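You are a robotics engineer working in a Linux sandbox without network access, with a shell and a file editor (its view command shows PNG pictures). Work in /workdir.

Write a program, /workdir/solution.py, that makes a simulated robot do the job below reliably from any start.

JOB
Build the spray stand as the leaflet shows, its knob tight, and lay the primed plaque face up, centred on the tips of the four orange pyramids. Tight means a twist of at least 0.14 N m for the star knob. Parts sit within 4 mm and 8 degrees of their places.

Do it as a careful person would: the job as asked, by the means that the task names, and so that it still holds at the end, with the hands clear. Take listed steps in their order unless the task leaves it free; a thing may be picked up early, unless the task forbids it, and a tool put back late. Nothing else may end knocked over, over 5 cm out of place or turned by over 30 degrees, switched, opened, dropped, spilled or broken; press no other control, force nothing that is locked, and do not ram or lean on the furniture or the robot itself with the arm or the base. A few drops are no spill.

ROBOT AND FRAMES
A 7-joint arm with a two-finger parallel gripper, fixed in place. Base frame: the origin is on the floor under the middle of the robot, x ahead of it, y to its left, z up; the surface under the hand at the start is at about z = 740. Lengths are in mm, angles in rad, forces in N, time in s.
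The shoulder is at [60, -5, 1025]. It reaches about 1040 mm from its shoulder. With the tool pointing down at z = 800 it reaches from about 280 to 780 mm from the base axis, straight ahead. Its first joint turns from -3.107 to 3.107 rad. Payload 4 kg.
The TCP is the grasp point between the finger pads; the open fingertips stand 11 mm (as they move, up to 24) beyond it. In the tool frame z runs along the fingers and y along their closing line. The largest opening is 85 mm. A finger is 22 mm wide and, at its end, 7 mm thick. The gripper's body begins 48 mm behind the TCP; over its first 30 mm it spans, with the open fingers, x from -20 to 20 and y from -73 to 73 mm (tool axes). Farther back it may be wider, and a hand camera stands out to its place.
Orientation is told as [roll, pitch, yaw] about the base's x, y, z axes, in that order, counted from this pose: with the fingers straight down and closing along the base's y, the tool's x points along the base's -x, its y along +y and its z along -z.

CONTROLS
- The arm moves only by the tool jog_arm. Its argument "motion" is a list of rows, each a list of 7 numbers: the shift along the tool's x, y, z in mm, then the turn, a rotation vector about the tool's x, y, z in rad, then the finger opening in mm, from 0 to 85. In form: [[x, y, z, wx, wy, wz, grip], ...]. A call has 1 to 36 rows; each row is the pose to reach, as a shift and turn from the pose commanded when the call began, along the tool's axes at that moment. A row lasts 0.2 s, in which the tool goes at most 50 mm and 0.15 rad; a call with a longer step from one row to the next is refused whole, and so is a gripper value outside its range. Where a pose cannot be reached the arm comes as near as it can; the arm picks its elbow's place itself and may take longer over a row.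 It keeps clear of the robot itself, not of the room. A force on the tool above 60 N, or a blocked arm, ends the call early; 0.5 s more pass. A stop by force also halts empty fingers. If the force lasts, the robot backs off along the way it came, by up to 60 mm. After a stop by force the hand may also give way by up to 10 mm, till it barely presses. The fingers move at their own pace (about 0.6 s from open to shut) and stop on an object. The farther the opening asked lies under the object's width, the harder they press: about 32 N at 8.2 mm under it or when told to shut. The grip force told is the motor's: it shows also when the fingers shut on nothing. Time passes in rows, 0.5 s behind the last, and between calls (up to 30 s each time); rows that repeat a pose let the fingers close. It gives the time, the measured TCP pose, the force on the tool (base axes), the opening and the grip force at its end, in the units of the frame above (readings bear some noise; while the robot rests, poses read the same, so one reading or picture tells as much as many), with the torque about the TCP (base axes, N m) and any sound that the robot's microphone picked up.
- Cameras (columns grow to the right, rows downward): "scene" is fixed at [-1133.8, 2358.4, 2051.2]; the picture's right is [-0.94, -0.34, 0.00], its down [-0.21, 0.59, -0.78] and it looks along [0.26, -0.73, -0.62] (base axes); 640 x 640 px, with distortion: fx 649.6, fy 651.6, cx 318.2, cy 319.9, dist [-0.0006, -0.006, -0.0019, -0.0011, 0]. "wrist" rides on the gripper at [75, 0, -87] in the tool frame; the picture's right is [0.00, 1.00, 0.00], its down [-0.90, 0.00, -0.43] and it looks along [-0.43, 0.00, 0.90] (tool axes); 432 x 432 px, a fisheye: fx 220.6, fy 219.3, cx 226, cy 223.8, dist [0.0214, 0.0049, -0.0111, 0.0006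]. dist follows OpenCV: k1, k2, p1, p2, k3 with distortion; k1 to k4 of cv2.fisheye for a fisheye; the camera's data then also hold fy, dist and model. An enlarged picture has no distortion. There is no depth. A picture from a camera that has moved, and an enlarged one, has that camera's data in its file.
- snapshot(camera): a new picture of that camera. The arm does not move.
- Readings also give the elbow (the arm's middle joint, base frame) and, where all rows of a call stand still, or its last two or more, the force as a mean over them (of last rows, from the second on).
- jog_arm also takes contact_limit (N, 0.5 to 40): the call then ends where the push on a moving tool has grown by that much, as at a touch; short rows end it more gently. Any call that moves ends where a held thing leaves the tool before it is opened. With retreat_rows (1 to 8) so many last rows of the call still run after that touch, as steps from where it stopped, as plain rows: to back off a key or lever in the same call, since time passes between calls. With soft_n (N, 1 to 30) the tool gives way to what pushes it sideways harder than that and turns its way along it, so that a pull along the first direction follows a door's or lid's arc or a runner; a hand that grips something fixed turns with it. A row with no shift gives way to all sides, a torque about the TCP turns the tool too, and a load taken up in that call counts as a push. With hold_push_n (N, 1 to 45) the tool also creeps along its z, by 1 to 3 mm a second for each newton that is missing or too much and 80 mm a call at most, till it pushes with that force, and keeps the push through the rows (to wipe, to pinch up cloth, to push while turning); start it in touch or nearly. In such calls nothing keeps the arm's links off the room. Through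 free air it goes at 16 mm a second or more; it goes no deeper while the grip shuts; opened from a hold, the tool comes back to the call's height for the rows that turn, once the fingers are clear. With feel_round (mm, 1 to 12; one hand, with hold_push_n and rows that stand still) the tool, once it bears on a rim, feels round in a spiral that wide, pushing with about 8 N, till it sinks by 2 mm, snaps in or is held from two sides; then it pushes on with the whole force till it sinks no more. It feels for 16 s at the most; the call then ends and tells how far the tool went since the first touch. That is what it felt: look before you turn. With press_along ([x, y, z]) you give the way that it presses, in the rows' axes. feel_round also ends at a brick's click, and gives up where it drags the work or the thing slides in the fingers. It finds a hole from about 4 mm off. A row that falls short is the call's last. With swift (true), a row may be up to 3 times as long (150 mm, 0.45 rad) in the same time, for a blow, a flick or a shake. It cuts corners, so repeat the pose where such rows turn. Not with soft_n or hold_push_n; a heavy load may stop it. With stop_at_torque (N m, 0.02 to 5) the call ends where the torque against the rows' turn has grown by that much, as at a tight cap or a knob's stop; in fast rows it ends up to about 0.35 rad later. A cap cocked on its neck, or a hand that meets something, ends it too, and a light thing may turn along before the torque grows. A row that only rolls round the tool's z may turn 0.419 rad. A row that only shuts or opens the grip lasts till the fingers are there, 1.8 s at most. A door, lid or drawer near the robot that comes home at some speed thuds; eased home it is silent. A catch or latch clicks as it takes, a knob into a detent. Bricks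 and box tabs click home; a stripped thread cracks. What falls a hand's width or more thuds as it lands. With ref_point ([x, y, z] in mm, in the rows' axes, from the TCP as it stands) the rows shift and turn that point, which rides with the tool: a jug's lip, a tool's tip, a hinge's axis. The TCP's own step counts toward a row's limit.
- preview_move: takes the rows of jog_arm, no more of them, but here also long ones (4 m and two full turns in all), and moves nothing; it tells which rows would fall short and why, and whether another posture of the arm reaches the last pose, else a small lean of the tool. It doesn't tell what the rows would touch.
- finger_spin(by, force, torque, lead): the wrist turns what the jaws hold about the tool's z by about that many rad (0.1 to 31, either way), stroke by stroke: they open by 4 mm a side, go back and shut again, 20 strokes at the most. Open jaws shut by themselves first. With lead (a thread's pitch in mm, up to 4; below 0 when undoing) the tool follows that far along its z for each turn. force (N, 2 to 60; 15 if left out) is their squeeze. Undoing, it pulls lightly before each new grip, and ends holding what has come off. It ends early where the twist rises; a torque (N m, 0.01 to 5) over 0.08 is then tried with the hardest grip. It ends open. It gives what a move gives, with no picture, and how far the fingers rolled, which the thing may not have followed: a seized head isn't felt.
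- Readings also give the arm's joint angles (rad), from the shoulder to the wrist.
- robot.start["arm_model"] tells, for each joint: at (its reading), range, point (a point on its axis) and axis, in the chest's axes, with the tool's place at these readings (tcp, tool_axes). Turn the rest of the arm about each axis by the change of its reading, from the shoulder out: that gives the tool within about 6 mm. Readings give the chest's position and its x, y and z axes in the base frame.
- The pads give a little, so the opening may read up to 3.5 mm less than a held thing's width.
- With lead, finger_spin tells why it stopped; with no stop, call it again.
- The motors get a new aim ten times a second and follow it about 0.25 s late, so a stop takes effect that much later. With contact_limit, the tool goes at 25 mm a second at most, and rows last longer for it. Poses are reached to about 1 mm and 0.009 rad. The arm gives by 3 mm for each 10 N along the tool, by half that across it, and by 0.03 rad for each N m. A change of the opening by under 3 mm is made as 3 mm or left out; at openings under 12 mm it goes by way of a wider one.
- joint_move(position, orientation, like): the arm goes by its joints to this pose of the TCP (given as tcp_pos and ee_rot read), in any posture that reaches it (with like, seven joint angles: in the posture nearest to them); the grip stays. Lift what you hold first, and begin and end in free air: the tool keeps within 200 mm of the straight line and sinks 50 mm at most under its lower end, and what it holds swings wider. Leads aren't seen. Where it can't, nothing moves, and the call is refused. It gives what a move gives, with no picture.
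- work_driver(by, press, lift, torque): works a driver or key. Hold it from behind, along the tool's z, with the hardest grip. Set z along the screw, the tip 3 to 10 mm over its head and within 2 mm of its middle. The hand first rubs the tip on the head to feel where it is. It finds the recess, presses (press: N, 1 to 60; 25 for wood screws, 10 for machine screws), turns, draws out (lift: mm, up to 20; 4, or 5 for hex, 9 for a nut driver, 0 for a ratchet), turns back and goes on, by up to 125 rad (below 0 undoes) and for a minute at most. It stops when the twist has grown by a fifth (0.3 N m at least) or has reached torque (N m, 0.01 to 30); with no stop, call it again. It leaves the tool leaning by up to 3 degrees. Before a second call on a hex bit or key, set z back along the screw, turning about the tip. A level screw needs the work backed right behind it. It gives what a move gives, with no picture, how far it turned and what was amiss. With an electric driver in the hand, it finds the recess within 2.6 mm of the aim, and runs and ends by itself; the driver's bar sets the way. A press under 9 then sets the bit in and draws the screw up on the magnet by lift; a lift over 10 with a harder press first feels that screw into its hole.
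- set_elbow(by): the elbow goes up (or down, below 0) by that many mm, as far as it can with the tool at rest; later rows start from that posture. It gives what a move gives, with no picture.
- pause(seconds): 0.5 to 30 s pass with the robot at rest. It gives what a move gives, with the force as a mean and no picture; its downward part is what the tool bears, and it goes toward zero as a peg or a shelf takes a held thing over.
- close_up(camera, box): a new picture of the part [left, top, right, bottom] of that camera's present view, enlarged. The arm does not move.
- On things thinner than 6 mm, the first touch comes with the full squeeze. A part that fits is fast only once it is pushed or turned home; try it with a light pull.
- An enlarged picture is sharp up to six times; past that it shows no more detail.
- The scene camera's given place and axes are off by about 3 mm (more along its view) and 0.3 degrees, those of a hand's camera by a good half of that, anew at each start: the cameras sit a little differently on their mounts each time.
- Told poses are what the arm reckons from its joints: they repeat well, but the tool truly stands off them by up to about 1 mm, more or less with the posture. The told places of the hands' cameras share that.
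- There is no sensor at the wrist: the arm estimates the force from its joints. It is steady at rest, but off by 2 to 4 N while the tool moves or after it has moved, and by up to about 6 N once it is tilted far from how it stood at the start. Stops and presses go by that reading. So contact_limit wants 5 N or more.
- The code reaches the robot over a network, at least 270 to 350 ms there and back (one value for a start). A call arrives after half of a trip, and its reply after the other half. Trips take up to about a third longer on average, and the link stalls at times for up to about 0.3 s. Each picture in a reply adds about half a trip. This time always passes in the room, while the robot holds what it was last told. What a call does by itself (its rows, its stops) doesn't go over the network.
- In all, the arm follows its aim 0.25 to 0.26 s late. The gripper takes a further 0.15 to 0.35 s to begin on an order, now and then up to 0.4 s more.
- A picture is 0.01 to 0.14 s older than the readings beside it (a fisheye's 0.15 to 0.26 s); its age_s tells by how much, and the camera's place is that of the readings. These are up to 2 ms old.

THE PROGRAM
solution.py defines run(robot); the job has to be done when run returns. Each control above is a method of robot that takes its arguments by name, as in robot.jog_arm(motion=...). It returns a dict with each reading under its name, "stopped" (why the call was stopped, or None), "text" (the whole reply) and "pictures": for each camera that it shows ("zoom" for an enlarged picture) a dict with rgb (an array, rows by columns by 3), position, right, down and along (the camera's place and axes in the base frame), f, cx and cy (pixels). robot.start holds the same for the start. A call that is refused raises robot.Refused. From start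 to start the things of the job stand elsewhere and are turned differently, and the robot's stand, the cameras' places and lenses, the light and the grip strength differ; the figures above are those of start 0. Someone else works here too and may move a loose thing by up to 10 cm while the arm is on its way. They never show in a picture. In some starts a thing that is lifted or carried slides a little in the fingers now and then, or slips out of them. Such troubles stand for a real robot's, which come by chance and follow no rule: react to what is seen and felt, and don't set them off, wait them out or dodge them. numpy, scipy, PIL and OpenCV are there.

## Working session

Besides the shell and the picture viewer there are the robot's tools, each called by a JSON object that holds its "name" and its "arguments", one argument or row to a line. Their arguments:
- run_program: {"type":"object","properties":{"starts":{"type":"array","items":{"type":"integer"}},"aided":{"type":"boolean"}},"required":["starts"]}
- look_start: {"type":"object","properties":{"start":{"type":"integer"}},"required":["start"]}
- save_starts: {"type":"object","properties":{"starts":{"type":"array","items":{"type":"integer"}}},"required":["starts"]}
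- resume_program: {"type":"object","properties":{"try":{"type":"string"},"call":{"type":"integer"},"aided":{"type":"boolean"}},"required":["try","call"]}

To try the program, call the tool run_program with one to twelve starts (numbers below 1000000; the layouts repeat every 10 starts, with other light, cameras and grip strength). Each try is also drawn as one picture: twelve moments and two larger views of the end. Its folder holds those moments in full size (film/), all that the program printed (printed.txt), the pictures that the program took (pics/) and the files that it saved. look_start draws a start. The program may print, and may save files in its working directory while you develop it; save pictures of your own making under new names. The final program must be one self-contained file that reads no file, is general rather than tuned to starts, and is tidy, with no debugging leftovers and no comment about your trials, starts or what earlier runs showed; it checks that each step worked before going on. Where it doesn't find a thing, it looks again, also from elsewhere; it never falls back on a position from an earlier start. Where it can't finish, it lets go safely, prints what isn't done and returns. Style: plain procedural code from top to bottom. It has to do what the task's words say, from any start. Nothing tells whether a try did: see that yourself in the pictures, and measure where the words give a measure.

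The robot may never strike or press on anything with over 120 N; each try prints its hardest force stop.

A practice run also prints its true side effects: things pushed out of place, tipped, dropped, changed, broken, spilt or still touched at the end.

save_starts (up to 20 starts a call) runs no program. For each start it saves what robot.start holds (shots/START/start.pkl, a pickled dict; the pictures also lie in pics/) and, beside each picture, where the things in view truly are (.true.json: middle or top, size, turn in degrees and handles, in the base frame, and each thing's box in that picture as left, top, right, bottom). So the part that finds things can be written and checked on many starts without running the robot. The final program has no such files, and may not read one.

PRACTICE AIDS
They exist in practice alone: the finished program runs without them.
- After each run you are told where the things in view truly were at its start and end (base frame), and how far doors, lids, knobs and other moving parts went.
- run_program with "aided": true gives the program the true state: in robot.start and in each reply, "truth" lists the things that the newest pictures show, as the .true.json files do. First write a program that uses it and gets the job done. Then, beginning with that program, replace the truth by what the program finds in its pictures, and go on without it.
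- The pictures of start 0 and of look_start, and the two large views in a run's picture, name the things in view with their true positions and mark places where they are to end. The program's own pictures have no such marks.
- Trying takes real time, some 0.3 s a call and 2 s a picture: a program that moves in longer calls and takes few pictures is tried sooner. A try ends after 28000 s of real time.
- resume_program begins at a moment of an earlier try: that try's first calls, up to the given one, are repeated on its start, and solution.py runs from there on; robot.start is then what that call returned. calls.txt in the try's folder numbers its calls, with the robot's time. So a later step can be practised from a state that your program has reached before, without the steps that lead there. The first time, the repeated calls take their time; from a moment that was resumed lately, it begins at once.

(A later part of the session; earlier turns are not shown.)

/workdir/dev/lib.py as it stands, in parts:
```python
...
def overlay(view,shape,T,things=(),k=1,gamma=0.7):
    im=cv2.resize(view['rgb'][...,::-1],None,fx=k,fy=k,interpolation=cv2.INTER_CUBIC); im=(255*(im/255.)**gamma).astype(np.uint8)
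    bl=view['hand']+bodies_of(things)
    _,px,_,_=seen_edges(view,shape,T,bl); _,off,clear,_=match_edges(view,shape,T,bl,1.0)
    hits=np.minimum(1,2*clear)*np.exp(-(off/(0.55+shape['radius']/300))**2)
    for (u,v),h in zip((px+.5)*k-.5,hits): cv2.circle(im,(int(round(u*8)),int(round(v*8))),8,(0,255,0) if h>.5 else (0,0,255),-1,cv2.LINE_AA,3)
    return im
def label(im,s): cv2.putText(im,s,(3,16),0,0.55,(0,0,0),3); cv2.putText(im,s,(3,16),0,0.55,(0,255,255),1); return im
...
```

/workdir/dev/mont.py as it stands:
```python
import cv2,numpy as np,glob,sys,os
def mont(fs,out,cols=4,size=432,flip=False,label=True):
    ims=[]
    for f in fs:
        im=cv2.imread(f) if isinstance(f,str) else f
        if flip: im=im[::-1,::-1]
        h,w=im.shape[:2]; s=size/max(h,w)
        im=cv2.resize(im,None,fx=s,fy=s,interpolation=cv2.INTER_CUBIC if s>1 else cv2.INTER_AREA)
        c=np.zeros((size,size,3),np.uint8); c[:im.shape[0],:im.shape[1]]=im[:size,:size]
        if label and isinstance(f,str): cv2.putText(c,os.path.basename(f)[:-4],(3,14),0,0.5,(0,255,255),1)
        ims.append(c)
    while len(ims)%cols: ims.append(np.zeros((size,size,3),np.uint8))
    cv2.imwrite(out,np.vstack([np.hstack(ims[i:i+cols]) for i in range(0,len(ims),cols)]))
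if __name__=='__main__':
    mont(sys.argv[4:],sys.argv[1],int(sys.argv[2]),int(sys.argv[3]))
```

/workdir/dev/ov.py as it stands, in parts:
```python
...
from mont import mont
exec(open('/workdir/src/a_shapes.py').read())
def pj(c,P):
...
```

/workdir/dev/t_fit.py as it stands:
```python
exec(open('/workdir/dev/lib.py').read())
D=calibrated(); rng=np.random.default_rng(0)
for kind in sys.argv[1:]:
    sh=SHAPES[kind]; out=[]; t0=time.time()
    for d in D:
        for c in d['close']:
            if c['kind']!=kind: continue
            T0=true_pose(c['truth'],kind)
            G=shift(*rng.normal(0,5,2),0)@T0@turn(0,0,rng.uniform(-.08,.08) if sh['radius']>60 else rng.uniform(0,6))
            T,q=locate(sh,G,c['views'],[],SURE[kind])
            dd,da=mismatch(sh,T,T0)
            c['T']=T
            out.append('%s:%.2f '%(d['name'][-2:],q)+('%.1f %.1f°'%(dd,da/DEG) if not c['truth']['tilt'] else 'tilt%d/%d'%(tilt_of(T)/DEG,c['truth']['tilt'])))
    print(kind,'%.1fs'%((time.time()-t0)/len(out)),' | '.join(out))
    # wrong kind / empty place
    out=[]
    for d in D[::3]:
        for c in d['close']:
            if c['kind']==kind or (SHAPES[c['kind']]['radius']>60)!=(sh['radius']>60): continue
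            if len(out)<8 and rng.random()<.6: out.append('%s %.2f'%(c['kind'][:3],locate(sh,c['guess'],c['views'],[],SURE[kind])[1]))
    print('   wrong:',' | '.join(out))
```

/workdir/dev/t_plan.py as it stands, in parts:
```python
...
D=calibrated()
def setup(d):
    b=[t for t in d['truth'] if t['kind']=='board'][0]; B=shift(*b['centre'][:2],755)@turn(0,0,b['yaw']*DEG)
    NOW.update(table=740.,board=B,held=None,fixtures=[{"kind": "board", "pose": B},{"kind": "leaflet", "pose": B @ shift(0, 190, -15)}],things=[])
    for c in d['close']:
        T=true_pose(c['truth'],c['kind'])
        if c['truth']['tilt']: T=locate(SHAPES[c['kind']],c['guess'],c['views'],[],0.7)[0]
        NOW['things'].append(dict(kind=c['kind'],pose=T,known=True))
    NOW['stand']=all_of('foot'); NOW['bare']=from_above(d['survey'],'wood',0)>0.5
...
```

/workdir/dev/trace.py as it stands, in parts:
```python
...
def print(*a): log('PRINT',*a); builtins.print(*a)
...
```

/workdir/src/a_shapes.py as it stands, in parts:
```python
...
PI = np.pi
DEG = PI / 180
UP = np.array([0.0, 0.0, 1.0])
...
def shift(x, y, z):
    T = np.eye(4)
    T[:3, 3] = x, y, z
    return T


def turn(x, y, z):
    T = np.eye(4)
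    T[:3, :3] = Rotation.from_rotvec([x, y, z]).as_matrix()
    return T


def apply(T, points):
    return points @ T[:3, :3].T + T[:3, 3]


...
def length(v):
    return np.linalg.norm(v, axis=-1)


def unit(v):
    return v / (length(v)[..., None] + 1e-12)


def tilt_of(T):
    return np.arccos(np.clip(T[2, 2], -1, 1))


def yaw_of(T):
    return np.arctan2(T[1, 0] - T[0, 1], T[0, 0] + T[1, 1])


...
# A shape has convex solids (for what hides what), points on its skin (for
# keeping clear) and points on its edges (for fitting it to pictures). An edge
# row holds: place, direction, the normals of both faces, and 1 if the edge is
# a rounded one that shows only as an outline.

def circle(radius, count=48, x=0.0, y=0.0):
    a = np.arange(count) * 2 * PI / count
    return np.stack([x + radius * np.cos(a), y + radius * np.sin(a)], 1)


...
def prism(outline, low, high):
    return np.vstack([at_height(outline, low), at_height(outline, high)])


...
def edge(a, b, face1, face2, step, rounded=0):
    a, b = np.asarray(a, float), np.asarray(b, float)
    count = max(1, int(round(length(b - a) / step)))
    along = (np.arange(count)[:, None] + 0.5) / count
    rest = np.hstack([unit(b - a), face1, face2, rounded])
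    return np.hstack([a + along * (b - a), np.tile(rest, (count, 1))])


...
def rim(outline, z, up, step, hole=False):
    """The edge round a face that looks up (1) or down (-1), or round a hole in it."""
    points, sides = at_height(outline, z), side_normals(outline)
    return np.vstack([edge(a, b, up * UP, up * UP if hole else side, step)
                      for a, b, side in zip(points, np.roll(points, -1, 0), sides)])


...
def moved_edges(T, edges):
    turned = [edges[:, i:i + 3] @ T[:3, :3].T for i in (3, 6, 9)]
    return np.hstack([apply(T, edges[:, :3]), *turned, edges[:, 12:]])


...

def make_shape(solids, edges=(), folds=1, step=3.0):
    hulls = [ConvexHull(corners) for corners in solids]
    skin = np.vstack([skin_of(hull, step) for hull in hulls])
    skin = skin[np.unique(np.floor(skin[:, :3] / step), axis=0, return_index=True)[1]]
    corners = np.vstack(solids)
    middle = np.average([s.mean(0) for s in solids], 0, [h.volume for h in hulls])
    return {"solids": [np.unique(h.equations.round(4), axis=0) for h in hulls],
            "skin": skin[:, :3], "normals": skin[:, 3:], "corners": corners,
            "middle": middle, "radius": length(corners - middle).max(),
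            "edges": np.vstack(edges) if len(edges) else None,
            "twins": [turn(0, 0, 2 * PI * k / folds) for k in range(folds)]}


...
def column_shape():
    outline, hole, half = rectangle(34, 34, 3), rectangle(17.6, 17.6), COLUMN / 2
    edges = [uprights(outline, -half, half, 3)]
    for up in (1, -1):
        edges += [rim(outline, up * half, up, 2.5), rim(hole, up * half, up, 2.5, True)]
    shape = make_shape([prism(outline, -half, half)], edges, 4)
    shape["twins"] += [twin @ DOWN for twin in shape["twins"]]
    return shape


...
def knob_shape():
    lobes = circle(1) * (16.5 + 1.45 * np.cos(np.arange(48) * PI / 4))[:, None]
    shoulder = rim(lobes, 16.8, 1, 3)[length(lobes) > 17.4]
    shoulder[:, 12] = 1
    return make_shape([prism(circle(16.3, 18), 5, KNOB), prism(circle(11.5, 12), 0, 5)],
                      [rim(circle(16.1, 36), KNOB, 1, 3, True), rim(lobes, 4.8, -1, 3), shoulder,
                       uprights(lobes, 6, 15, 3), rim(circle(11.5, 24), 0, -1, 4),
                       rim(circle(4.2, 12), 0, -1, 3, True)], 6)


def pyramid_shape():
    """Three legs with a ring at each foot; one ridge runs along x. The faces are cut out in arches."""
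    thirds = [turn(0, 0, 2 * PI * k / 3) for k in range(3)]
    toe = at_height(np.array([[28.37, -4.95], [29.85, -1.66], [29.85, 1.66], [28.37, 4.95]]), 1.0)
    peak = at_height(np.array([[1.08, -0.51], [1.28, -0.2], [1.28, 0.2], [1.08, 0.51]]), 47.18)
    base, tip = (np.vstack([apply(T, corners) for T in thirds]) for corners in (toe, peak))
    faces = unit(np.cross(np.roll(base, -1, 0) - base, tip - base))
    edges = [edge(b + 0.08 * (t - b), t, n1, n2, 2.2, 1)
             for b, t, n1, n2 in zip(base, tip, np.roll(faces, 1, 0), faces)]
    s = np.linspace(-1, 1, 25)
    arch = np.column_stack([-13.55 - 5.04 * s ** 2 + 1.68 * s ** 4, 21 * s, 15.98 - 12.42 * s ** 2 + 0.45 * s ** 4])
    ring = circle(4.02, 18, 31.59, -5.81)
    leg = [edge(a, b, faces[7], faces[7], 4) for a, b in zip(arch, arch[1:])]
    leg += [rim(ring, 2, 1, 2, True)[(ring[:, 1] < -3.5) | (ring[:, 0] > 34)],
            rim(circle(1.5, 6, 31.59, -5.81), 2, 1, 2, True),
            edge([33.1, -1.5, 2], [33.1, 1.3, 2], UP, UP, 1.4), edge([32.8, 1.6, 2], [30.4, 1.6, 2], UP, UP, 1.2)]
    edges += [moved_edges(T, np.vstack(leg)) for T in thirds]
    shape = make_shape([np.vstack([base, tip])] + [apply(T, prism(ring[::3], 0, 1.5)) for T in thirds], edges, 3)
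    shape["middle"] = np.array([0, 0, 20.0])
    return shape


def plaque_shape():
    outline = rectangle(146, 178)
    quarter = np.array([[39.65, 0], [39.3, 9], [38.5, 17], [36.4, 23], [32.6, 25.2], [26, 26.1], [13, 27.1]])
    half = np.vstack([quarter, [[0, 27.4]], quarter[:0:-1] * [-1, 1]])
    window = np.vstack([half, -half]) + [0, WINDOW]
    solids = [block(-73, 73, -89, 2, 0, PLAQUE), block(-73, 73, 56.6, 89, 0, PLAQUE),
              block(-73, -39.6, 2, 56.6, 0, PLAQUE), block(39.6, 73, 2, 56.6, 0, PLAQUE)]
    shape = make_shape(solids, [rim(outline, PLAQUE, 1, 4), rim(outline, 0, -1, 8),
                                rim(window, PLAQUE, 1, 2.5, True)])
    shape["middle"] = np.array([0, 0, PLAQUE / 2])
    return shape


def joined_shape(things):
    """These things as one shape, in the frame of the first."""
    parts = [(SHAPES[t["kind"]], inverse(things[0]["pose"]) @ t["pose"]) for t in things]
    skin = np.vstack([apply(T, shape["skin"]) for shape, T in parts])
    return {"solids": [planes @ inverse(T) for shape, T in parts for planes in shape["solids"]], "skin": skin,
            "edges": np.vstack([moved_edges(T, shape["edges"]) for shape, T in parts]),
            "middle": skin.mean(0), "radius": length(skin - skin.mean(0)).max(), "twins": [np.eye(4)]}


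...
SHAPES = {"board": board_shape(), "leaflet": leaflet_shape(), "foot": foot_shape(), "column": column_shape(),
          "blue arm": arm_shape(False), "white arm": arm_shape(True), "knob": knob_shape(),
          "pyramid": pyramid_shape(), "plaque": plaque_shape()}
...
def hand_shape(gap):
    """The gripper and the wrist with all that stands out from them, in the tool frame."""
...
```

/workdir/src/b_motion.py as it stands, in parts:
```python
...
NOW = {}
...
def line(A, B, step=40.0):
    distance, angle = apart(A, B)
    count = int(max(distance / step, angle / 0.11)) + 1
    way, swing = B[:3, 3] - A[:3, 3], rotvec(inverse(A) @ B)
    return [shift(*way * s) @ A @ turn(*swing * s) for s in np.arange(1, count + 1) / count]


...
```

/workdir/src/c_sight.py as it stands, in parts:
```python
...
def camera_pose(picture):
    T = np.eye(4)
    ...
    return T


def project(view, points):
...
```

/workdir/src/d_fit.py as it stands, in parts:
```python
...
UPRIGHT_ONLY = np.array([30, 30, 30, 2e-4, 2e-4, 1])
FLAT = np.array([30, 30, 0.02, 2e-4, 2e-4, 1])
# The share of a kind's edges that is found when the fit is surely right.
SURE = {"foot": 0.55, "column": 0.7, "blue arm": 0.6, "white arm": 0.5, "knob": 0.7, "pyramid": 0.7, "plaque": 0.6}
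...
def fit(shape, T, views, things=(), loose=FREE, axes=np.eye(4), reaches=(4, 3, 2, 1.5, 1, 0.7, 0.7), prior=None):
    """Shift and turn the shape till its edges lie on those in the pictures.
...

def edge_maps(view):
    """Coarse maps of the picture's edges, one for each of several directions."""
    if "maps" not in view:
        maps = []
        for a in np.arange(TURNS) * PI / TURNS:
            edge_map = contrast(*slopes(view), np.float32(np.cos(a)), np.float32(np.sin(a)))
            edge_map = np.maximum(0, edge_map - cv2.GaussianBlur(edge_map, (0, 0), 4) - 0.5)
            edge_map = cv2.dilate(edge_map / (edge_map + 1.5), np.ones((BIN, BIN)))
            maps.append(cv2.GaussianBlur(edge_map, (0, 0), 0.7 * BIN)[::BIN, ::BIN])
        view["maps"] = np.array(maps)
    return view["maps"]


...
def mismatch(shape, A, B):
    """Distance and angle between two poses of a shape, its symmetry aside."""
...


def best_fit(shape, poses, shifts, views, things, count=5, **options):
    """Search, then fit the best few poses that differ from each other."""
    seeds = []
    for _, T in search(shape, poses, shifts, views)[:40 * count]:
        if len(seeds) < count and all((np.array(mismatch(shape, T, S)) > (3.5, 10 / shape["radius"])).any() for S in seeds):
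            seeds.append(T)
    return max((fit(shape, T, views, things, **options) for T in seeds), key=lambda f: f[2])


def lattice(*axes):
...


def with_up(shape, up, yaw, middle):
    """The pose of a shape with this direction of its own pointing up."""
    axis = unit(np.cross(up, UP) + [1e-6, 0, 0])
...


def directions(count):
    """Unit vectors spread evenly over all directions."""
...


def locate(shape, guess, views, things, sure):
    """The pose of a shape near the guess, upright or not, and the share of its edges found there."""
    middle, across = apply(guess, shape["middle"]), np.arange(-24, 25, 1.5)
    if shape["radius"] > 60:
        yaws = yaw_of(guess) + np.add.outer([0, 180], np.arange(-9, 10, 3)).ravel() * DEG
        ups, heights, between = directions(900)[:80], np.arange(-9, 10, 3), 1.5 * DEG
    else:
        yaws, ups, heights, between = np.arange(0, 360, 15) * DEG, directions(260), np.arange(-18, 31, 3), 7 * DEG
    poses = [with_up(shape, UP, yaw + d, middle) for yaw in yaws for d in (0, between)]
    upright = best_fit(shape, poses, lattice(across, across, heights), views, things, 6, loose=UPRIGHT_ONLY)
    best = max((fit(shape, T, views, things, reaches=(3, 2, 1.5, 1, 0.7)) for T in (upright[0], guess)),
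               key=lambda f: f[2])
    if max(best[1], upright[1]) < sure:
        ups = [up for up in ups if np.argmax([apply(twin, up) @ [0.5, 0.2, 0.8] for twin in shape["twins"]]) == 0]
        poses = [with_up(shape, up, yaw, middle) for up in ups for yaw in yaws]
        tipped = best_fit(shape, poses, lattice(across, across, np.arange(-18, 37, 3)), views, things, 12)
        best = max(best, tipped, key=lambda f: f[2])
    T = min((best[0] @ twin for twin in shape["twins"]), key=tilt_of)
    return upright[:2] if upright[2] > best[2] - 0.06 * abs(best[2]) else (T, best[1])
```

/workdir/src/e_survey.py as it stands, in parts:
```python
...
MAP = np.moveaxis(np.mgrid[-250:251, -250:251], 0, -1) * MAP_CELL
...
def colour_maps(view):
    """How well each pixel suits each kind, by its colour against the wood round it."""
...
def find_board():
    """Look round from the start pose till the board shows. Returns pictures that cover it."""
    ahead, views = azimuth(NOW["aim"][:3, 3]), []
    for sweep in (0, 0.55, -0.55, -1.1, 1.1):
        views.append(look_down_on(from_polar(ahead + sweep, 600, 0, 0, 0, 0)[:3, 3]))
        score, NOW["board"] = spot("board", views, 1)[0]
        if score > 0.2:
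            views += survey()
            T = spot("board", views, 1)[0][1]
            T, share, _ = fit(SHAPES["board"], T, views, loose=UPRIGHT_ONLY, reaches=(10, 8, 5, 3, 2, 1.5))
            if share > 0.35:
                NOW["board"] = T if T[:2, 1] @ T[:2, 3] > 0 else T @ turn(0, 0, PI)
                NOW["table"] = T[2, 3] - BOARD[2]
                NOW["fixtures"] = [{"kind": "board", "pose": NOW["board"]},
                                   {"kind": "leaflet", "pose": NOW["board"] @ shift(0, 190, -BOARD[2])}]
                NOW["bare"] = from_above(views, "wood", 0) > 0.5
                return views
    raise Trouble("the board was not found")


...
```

```bash
cd /workdir && cat dev/t_plan.py | head -30; sed -n 7,17p dev/lib.py; sed -n 26,50p dev/lib.py
```

```text
exec(open('/workdir/dev/lib.py').read())
D=calibrated()
def setup(d):
    b=[t for t in d['truth'] if t['kind']=='board'][0]; B=shift(*b['centre'][:2],755)@turn(0,0,b['yaw']*DEG)
    NOW.update(table=740.,board=B,held=None,fixtures=[{"kind": "board", "pose": B},{"kind": "leaflet", "pose": B @ shift(0, 190, -15)}],things=[])
    for c in d['close']:
        T=true_pose(c['truth'],c['kind'])
        if c['truth']['tilt']: T=locate(SHAPES[c['kind']],c['guess'],c['views'],[],0.7)[0]
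        NOW['things'].append(dict(kind=c['kind'],pose=T,known=True))
    NOW['stand']=all_of('foot'); NOW['bare']=from_above(d['survey'],'wood',0)>0.5
def show(tag,w): return '%s %.1f'%(tag,w['cost'])+('' if w['cost']==np.inf else ' l%d'%w['lean'])
if __name__=='__main__':
  for d in D[2:]:
    setup(d); out=[]; t0=time.time()
    def do(t,goals,**k):
        w=plan(t,goals,others(t),**k); out.append(show(t['kind'][:3],w))
        if w['cost']>=9:
            w=plan(t,free_places(t),others(t)); out.append(show('PARK',w))
            if w['cost']==np.inf and t['kind'] in SIDES: w=plan(t,free_places(t,SIDES[t['kind']]),others(t)); out.append(show('SIDE',w))
            if w['cost']<np.inf:
                t['pose']=w['goal']; w=plan(t,goals,others(t),**k); out.append(show('again',w))
        t['pose']=w.get('goal',goals[0])
    def park(t):
        w=plan(t,free_places(t),others(t)); out.append(show('park',w)+str(apply(inverse(NOW['board']),w['goal'][:3,3]).round().astype(int).tolist()).replace(' ','')); t['pose']=w['goal']
    for k in ('column','blue arm','white arm','knob'):
        t=all_of(k)[0]; do(t,[place_of(k)@turn(0,0,a*DEG) for a in ((0,20,40) if k=='knob' else (0,))],upright_grip=k=='knob'); NOW['stand'].append(t)
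        if k=='column': clear_room()
    loose=all_of('pyramid')
    for dish in sorted(dishes(*NOW['stand'][2:4]),key=lambda T:-length((T[:3,3]-SHOULDER)[:2])):
        t=min(loose,key=lambda t: plan(t,[dish],others(t))['cost']); loose=[x for x in loose if x is not t]; do(t,[dish])
def dataset():
    for f in sorted(glob.glob('/workdir/runs/01[24]_start*/data.pkl')):
        d=pickle.load(open(f,'rb')); d['name']=f.split('/')[-2]
        allv=d['fingers']+d['survey']+[v for c in d['close'] for v in c['views']]
        tr={}
        for v in allv:
            v['hand']=[(hand_shape(v['gap']),v['tool'])]
            for t in v['truth'] or []:
                if t['name'] in NAMES and not any(k[0]==t['name'] and length(np.array(k[1])-t['centre'])<5 for k in tr): tr[(t['name'],tuple(t['centre']))]=t
        d['truth']=[dict(t,kind=NAMES[t['name']]) for t in tr.values()]
        yield d
def calibrated():
    if os.path.exists('/tmp/cal.pkl'):
        D=pickle.load(open('/tmp/cal.pkl','rb'))
    else:
        D=list(dataset()); a=np.arange(-9,9.1,1.5)
        for d in D:
            v=dict(d['fingers'][0],hand=[]); v['pose']=v['pose'].copy(); v['pose'][:3,3]=apply(v['tool'],np.array([75,0,-88.]))
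            T,q,_=best_fit(open_hand_outline(),[v['tool']@shift(*s) for s in lattice(a[1:-1],a[2:-2],a)],np.zeros((1,3)),[v],[],3,loose=np.array([9,9,9,1e-4,1e-4,1e-4]),reaches=(1.5,1,1,.7,.5))
            d['mount']=np.array([75,0,-88.])-(inverse(v['tool'])@T)[:3,3]; print(d['name'],d['mount'],q)
            for v in d['survey']+[v for c in d['close'] for v in c['views']]: v['pose'][:3,3]=apply(v['tool'],d['mount']); v.pop('hand')
            d.pop('start'); d.pop('fingers')
        pickle.dump(D,open('/tmp/cal.pkl','wb'))
    for d in D:
        for v in d['survey']+[v for c in d['close'] for v in c['views']]: v['hand']=[(hand_shape(v['gap']),v['tool'])]
    return D
def true_pose(t,kind):
    z=t['foot_top_z'][0]; T=shift(*t['centre'][:2],z+25*(kind=='column'))@turn(0,0,t['yaw']*DEG)
    return T@shift(-5.1,-3.0,0) if kind=='pyramid' else T
```

```bash
cd /workdir && cat > dev/t_bare.py <<'E'
exec(open('/workdir/dev/t_plan.py').read().split("if __name__")[0])
ims=[]
for d in [D[i] for i in (2,4,6,7,10,11)]:
    setup(d); total=np.zeros((*MAP.shape[:2],3),np.float32); weight=np.zeros(MAP.shape[:2],np.float32)
    for view in d['survey']:
        eye=view['pose'][:3,3]; px=project(view,np.dstack([MAP,np.full(MAP.shape[:2],740.)])).astype(np.float32)
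        tr=cv2.remap(colour_maps(view)['free'].astype(np.float32),px,None,1)/(1+(length(MAP-eye[:2])/(eye[2]-740))**2)**5
        total+=tr[...,None]*cv2.remap(view['rgb'][...,::-1].astype(np.float32),px,None,1); weight+=tr
    im=(total/(weight[...,None]+2e-4)).clip(0,255).astype(np.uint8)
    cs,_=cv2.findContours(np.uint8(NOW['bare']),cv2.RETR_LIST,1); cv2.drawContours(im,cs,-1,(0,255,0),1)
    for x in range(0,1000,100): cv2.line(im,(0,250+x//4),(8,250+x//4),(0,0,255),1)
    ims.append(label(np.ascontiguousarray(im[::-1,::-1]),d['name']))
mont(ims,'/tmp/m.png',3,501)
E
python3 dev/t_bare.py
```

```text
(no output)
```

View /tmp/m.png

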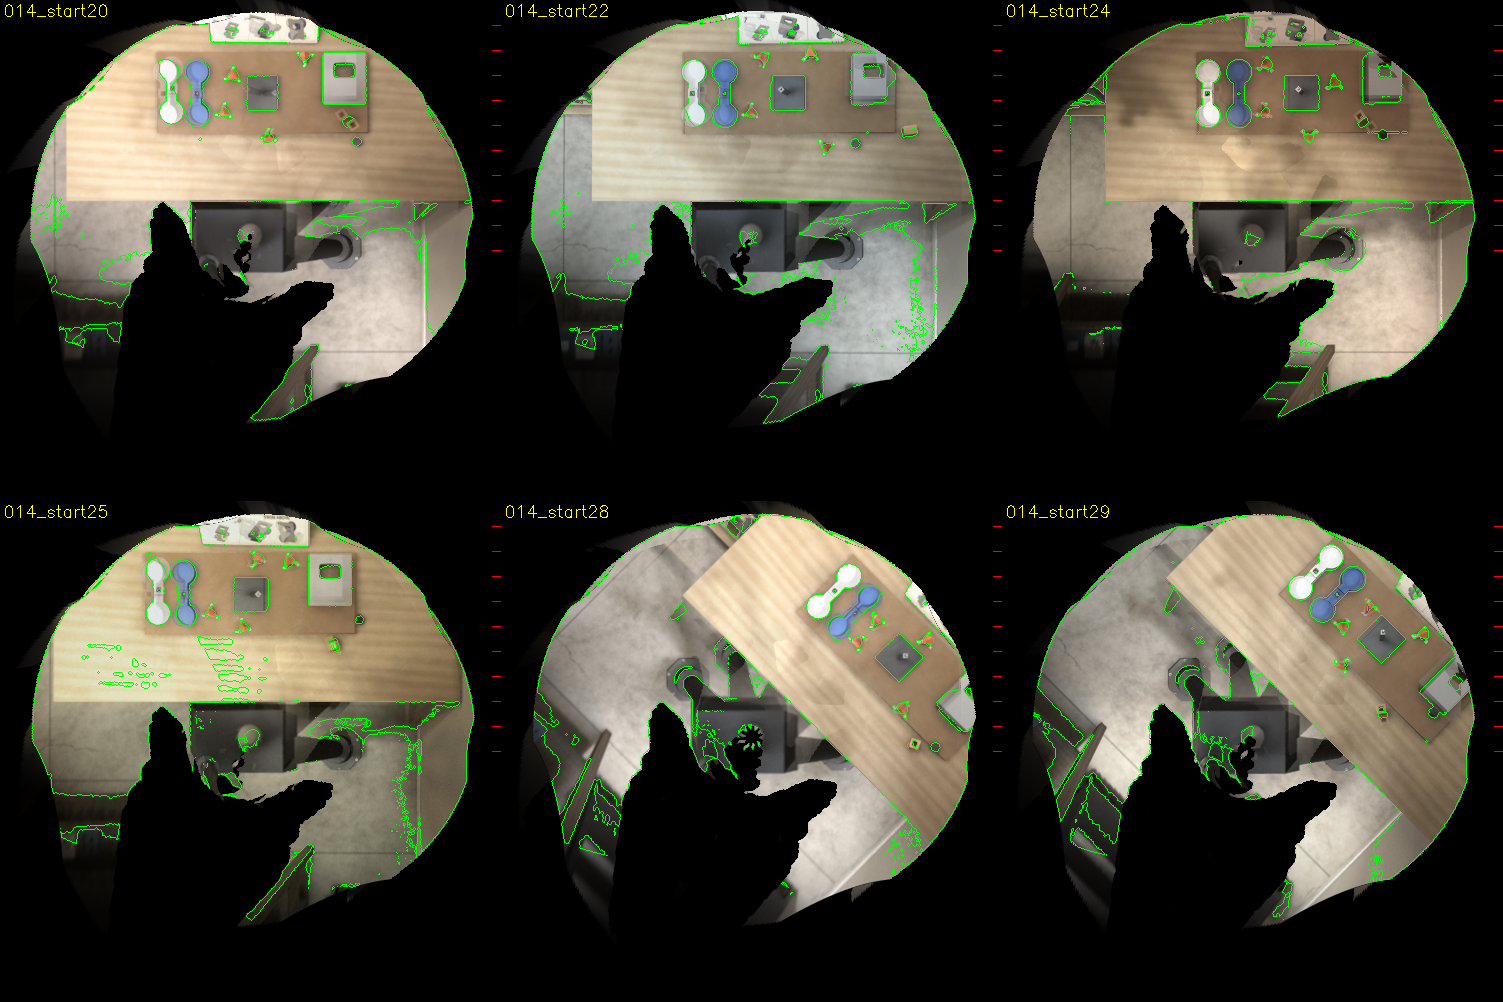

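```bash
cd /workdir && python3 - <<'E'
def sub(p,a,b,n=1):
    s=open(p).read(); assert s.count(a)>=1,(p,a); open(p,'w').write(s.replace(a,b) if n==0 else s.replace(a,b,n))
A='src/a_shapes.py'
sub(A,'''# keeping clear) and points on its edges (for fitting it to pictures). An edge
# row holds: place, direction, the normals of both faces, and 1 if the edge is
# a rounded one that shows only as an outline.''','''# keeping clear), points on its edges (for fitting it to pictures), the turns
# that leave it alike, and the directions that point up when it rests on a
# level. An edge row holds: place, direction, the normals of both faces, and 1
# if the edge is a rounded one that shows only as an outline.''')
sub(A,'def make_shape(solids, edges=(), folds=1, step=3.0):','def make_shape(solids, edges=(), folds=1, step=3.0, sides=()):')
sub(A,'''            "edges": np.vstack(edges) if len(edges) else None,
''','''            "edges": np.vstack(edges) if len(edges) else None, "rests": unit(np.array([UP, *sides])),
''')
sub(A,'shape = make_shape([prism(outline, -half, half)], edges, 4)','shape = make_shape([prism(outline, -half, half)], edges, 4, sides=[(1, 0, 0)])')
sub(A,'''                       rim(circle(4.2, 12), 0, -1, 3, True)], 6)''','''                       rim(circle(4.2, 12), 0, -1, 3, True)], 6, sides=[(0, 1, 0), (0, 0, -1)])''')
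s=open(A).read(); i=s.index('    leg = [edge(a, b, faces[7]'); j=s.index('def plaque_shape')
s=s[:i]+'''    leg = [edge(a, b, faces[7], unit(-UP - 0.5 * faces[7]), 4) for a, b in zip(arch, arch[1:])]
    for z, up in ((2, 1), (0, -1)):
        leg += [rim(ring, z, up, 2, True)[(ring[:, 1] < -3.5) | (ring[:, 0] > 34)],
                rim(circle(1.5, 6, 31.59, -5.81), z, up, 2, True),
                edge([33.1, -1.5, z], [33.1, 1.3, z], up * UP, up * UP, 1.4),
                edge([32.8, 1.6, z], [30.4, 1.6, z], up * UP, up * UP, 1.2)]
    edges += [moved_edges(T, np.vstack(leg)) for T in thirds]
    rings = [apply(T, prism(ring[::3], 0, 1.5)) for T in thirds]
    shape = make_shape([np.vstack([base, tip]), *rings], edges, 3, sides=[(0.905, -0.133, -0.404)])
    cap = make_shape([np.vstack([base + 0.36 * (tip - base), tip]), *rings])
    return dict(shape, solids=cap["solids"], middle=np.array([0, 0, 20.0]))


'''+s[j:]
open(A,'w').write(s)
sub(A,'''"middle": skin.mean(0), "radius": length(skin - skin.mean(0)).max(), "twins": [np.eye(4)]}''','''"middle": skin.mean(0), "radius": length(skin - skin.mean(0)).max(), "twins": [np.eye(4)], "rests": [UP]}''')
D='src/d_fit.py'
sub(D,'FLAT = np.array([30, 30, 0.02, 2e-4, 2e-4, 1])\n','')
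sub(D,'UPRIGHT_ONLY','NO_TILT',0); sub('src/e_survey.py','UPRIGHT_ONLY','NO_TILT',0)
s=open(D).read(); i=s.index('def locate(')
s=s[:i]+'''def locate(shape, guess, views, things, sure):
    """The pose of a shape near the guess, resting on a level or not, and the share of its edges found there."""
    middle, across = apply(guess, shape["middle"]), np.arange(-24, 25, 1.5)
    if shape["radius"] > 60:
        yaws = yaw_of(guess) + np.add.outer([0, 180], np.arange(-9, 10, 3)).ravel() * DEG
        ups, heights, between = directions(900)[:80], np.arange(-9, 10, 3), 1.5 * DEG
    else:
        yaws, ups, heights, between = np.arange(0, 360, 15) * DEG, directions(260), np.arange(-24, 31, 3), 7 * DEG
    resting = [best_fit(shape, [with_up(shape, up, yaw + d, middle) for yaw in yaws for d in (0, between)],
                        lattice(across, across, heights), views, things, 6, loose=NO_TILT) for up in shape["rests"]]
    level = max(resting, key=evidence)
    best = max((fit(shape, T, views, things, reaches=(3, 2, 1.5, 1, 0.7)) for T in (level[0], guess)), key=evidence)
    if max(best[1], level[1]) < sure:
        ups = [up for up in ups if np.argmax([apply(twin, up) @ [0.5, 0.2, 0.8] for twin in shape["twins"]]) == 0]
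        poses = [with_up(shape, up, yaw, middle) for up in ups for yaw in yaws]
        tipped = best_fit(shape, poses, lattice(across, across, np.arange(-24, 37, 3)), views, things, 12)
        best = max(best, tipped, key=evidence)
    T, share, _ = level if evidence(level) > evidence(best) - 0.06 * abs(evidence(best)) else best
    return min((T @ twin for twin in shape["twins"]), key=tilt_of), share
'''
s=s.replace('''def edge_maps(view):''','''def evidence(result):
    return result[2]


def edge_maps(view):''').replace('for T in seeds), key=lambda f: f[2])','for T in seeds), key=evidence)')
open(D,'w').write(s)
E
cat > dev/t_pkl.py <<'E'
exec(open('/workdir/dev/lib.py').read())
def load(f):
    d=pickle.load(open(f,'rb'))
    for v in d['views']: v['hand']=[(hand_shape(d['gap']),v['tool'])]
    return d
if __name__=='__main__':
    ims=[]
    for f in sys.argv[1:]:
        d=load(f); sh=SHAPES[d['kind']]; t0=time.time()
        if d['tag']=='locate': T,q=locate(sh,d['guess'],d['views'],d['things'],SURE[d['kind']])
        else: T,q,_=fit(sh,d['guess'] if d['tag']=='hold' else d['T'],d['views'],d['things'])
        print(os.path.basename(f)[:-4],'%.2f'%q,'tilt %.1f (was %.1f)'%(tilt_of(T)/DEG,tilt_of(d['T'])/DEG),'moved %.1f %.1f'%tuple(np.array(mismatch(sh,T,d['T']))/[1,DEG]),'z %.1f'%apply(T,sh['corners'])[:,2].min(),'%.1fs'%(time.time()-t0))
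        ims.append(label(overlay(d['views'][-1],sh,T,d['things']),os.path.basename(f)[:9]+' %.2f'%q))
    mont(ims[:15],'/tmp/m.png',5,300)
E
python3 dev/t_pkl.py runs/019_start32/v0{04,05,06,07,08,09,10,11,14,20,21,36}*.pkl runs/017_start35/v055*.pkl runs/017_start34/v030*.pkl runs/017_start30/v005*.pkl; python3 dev/t_fit.py pyramid | cut -c1-900
```

```text
v004_locate_pyramid 0.78 tilt 113.8 (was 108.8) moved 1.6 5.3 z 739.8 0.7s
v005_near_pyramid 0.61 tilt 108.6 (was 108.8) moved 7.5 1.2 z 729.9 0.0s
v006_hold_pyramid 0.62 tilt 104.3 (was 89.6) moved 10.3 15.5 z 770.6 0.0s
v007_locate_pyramid 0.78 tilt 113.8 (was 111.2) moved 1.6 3.5 z 740.0 0.8s
v008_near_pyramid 0.79 tilt 115.6 (was 111.2) moved 0.6 4.7 z 740.9 0.0s
v009_hold_pyramid 0.53 tilt 105.2 (was 136.1) moved 8.7 32.6 z 754.3 0.0s
v010_locate_pyramid 0.78 tilt 113.8 (was 113.5) moved 0.7 1.1 z 739.6 0.8s
v011_near_pyramid 0.72 tilt 111.3 (was 113.5) moved 2.1 2.7 z 735.7 0.0s
v014_hold_pyramid 0.78 tilt 109.5 (was 107.8) moved 14.9 5.9 z 771.2 0.0s
v020_near_pyramid 0.80 tilt 114.8 (was 113.4) moved 1.7 2.1 z 738.8 0.0s
v021_locate_pyramid 0.81 tilt 113.8 (was 113.8) moved 0.2 0.3 z 739.8 0.7s
v036_locate_pyramid 0.79 tilt 113.8 (was 110.1) moved 1.4 4.8 z 740.5 0.8s
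v055_locate_pyramid 0.83 tilt 113.8 (was 109.7) moved 0.4 4.9 z 755.3 0.9s
v030_locate_knob 0.78 tilt 175.8 (was 175.7) moved 0.0 0.1 z 740.9 0.7s
v005_locate_pyramid 0.78 tilt 18.8 (was 18.8) moved 0.0 0.0 z 739.9 4.5s
pyramid 0.9s 10:0.89 0.3 0.1° | 10:0.89 0.4 0.5° | 10:0.90 tilt18/19 | 10:0.88 1.0 0.6° | 18:0.86 0.8 0.5° | 18:0.82 0.3 0.1° | 18:0.81 0.8 0.1° | 18:0.87 0.4 0.1° | 20:0.89 0.6 0.1° | 20:0.90 0.7 0.4° | 20:0.88 tilt18/19 | 20:0.89 0.5 0.5° | 21:0.89 0.3 0.0° | 21:0.89 1.0 0.3° | 21:0.90 0.8 0.5° | 21:0.90 0.6 0.3° | 22:0.84 0.9 0.2° | 22:0.84 0.5 0.6° | 22:0.87 tilt19/20 | 22:0.86 0.6 0.7° | 23:0.88 0.6 0.0° | 23:0.90 0.7 0.4° | 23:0.88 0.9 0.0° | 23:0.89 0.6 0.1° | 24:0.86 1.0 0.0° | 24:0.90 0.6 0.1° | 24:0.88 1.7 0.2° | 24:0.85 tilt19/20 | 25:0.89 0.5 0.2° | 25:0.90 0.6 0.2° | 25:0.89 0.3 0.7° | 25:0.89 1.2 0.1° | 26:0.89 1.0 0.2° | 26:0.89 0.6 0.2° | 26:0.90 1.1 0.6° | 26:0.90 0.6 0.0° | 27:0.89 0.4 0.1° | 27:0.91 0.3 0.2° | 27:0.90 0.8 0.1° | 27:0.85 0.3 0.5° | 28:0.88 0.4 0.4° | 28:0.90 0.5 0.0° | 28:0.88 1.1 0.1° | 28:0.90 0.6 0.1° | 29:0.89 0.6 0.0° | 29:0.87 0.6 0.3° | 29:0.87 t
   wrong: col 0.33 | kno 0.40 | col 0.27 | kno 0.31 | col 0.27
```

View /tmp/m.png

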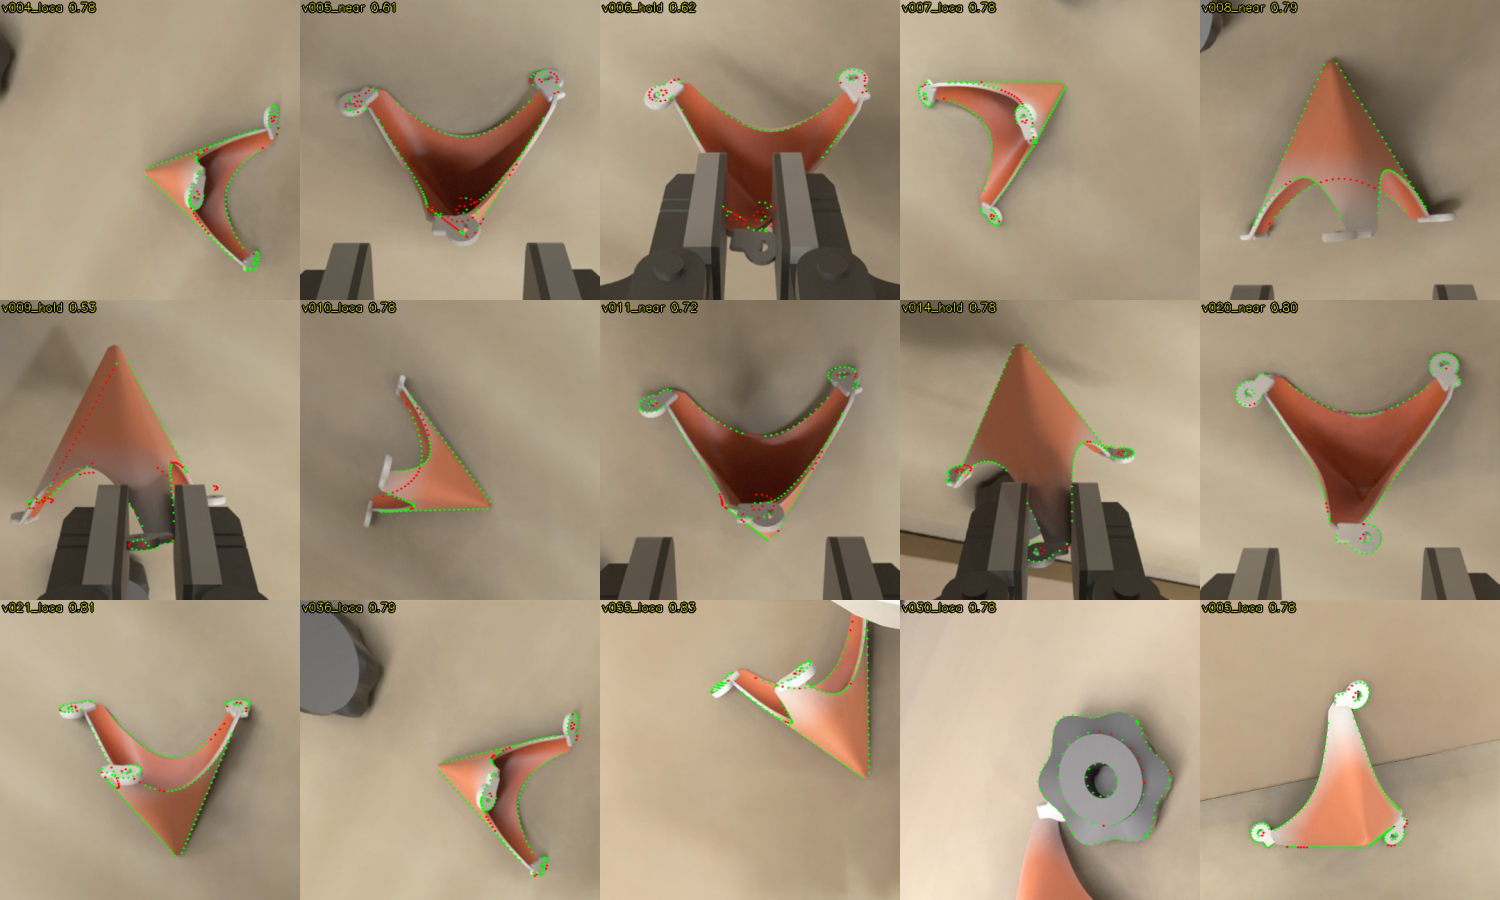

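```bash
cd /workdir && sed -i 's/unit(-UP - 0.5 \* faces\[7\])/-UP/' src/a_shapes.py && ls runs/017_start32/film | tail -4; ls runs/017_start32/pics | tail -3; python3 dev/mont.py /tmp/m.png 2 600 runs/017_start32/pics/$(ls runs/017_start32/pics | grep "wrist.png" | tail -1) runs/017_start38/pics/$(ls runs/017_start38/pics | grep "wrist.png" | tail -1)
```

```text
08_275s.png
09_461s.png
10_574s.png
11_681s.png
325_zoom.png
327_wrist.json
327_wrist.png
```

View /tmp/m.png

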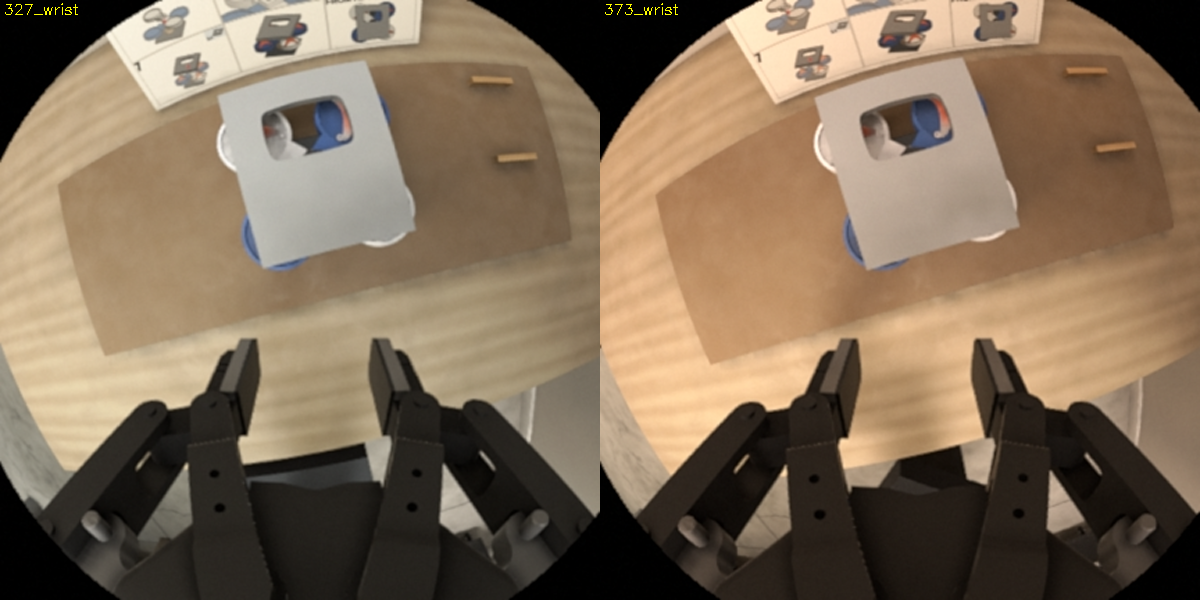

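```bash
cd /workdir && cat > /tmp/s.py <<'E'
exec(open('/workdir/dev/lib.py').read())
import json
ims=[]
for r,n,P in (('017_start32','327',shift(672,-460,775)@turn(0,0,-PI/2)),('017_start38','373',shift(185,-836,775)@turn(0,0,-.75*PI))):
    j=json.load(open(f'runs/{r}/pics/{n}_wrist.json')); j=j.get('camera',j)
    im=cv2.imread(f'runs/{r}/pics/{n}_wrist.png')
    v=dict(j); v['f']=j.get('f',j.get('fx')); v['pose']=camera_pose(j)
    g=np.moveaxis(np.mgrid[120:-120:-0.5,-120:120:0.5],0,-1)[...,::-1]
    px=project(v,apply(P,np.dstack([g,np.zeros(g.shape[:2])]))).astype(np.float32)
    o=cv2.remap(im,px,None,cv2.INTER_CUBIC)
    for k in range(0,480,40): cv2.line(o,(k,236),(k,244),(0,0,255),1); cv2.line(o,(236,k),(244,k),(0,0,255),1)
    ims.append(o)
cv2.imwrite('/tmp/m.png',np.hstack(ims))
E
python3 /tmp/s.py
```

```text
(no output)
```

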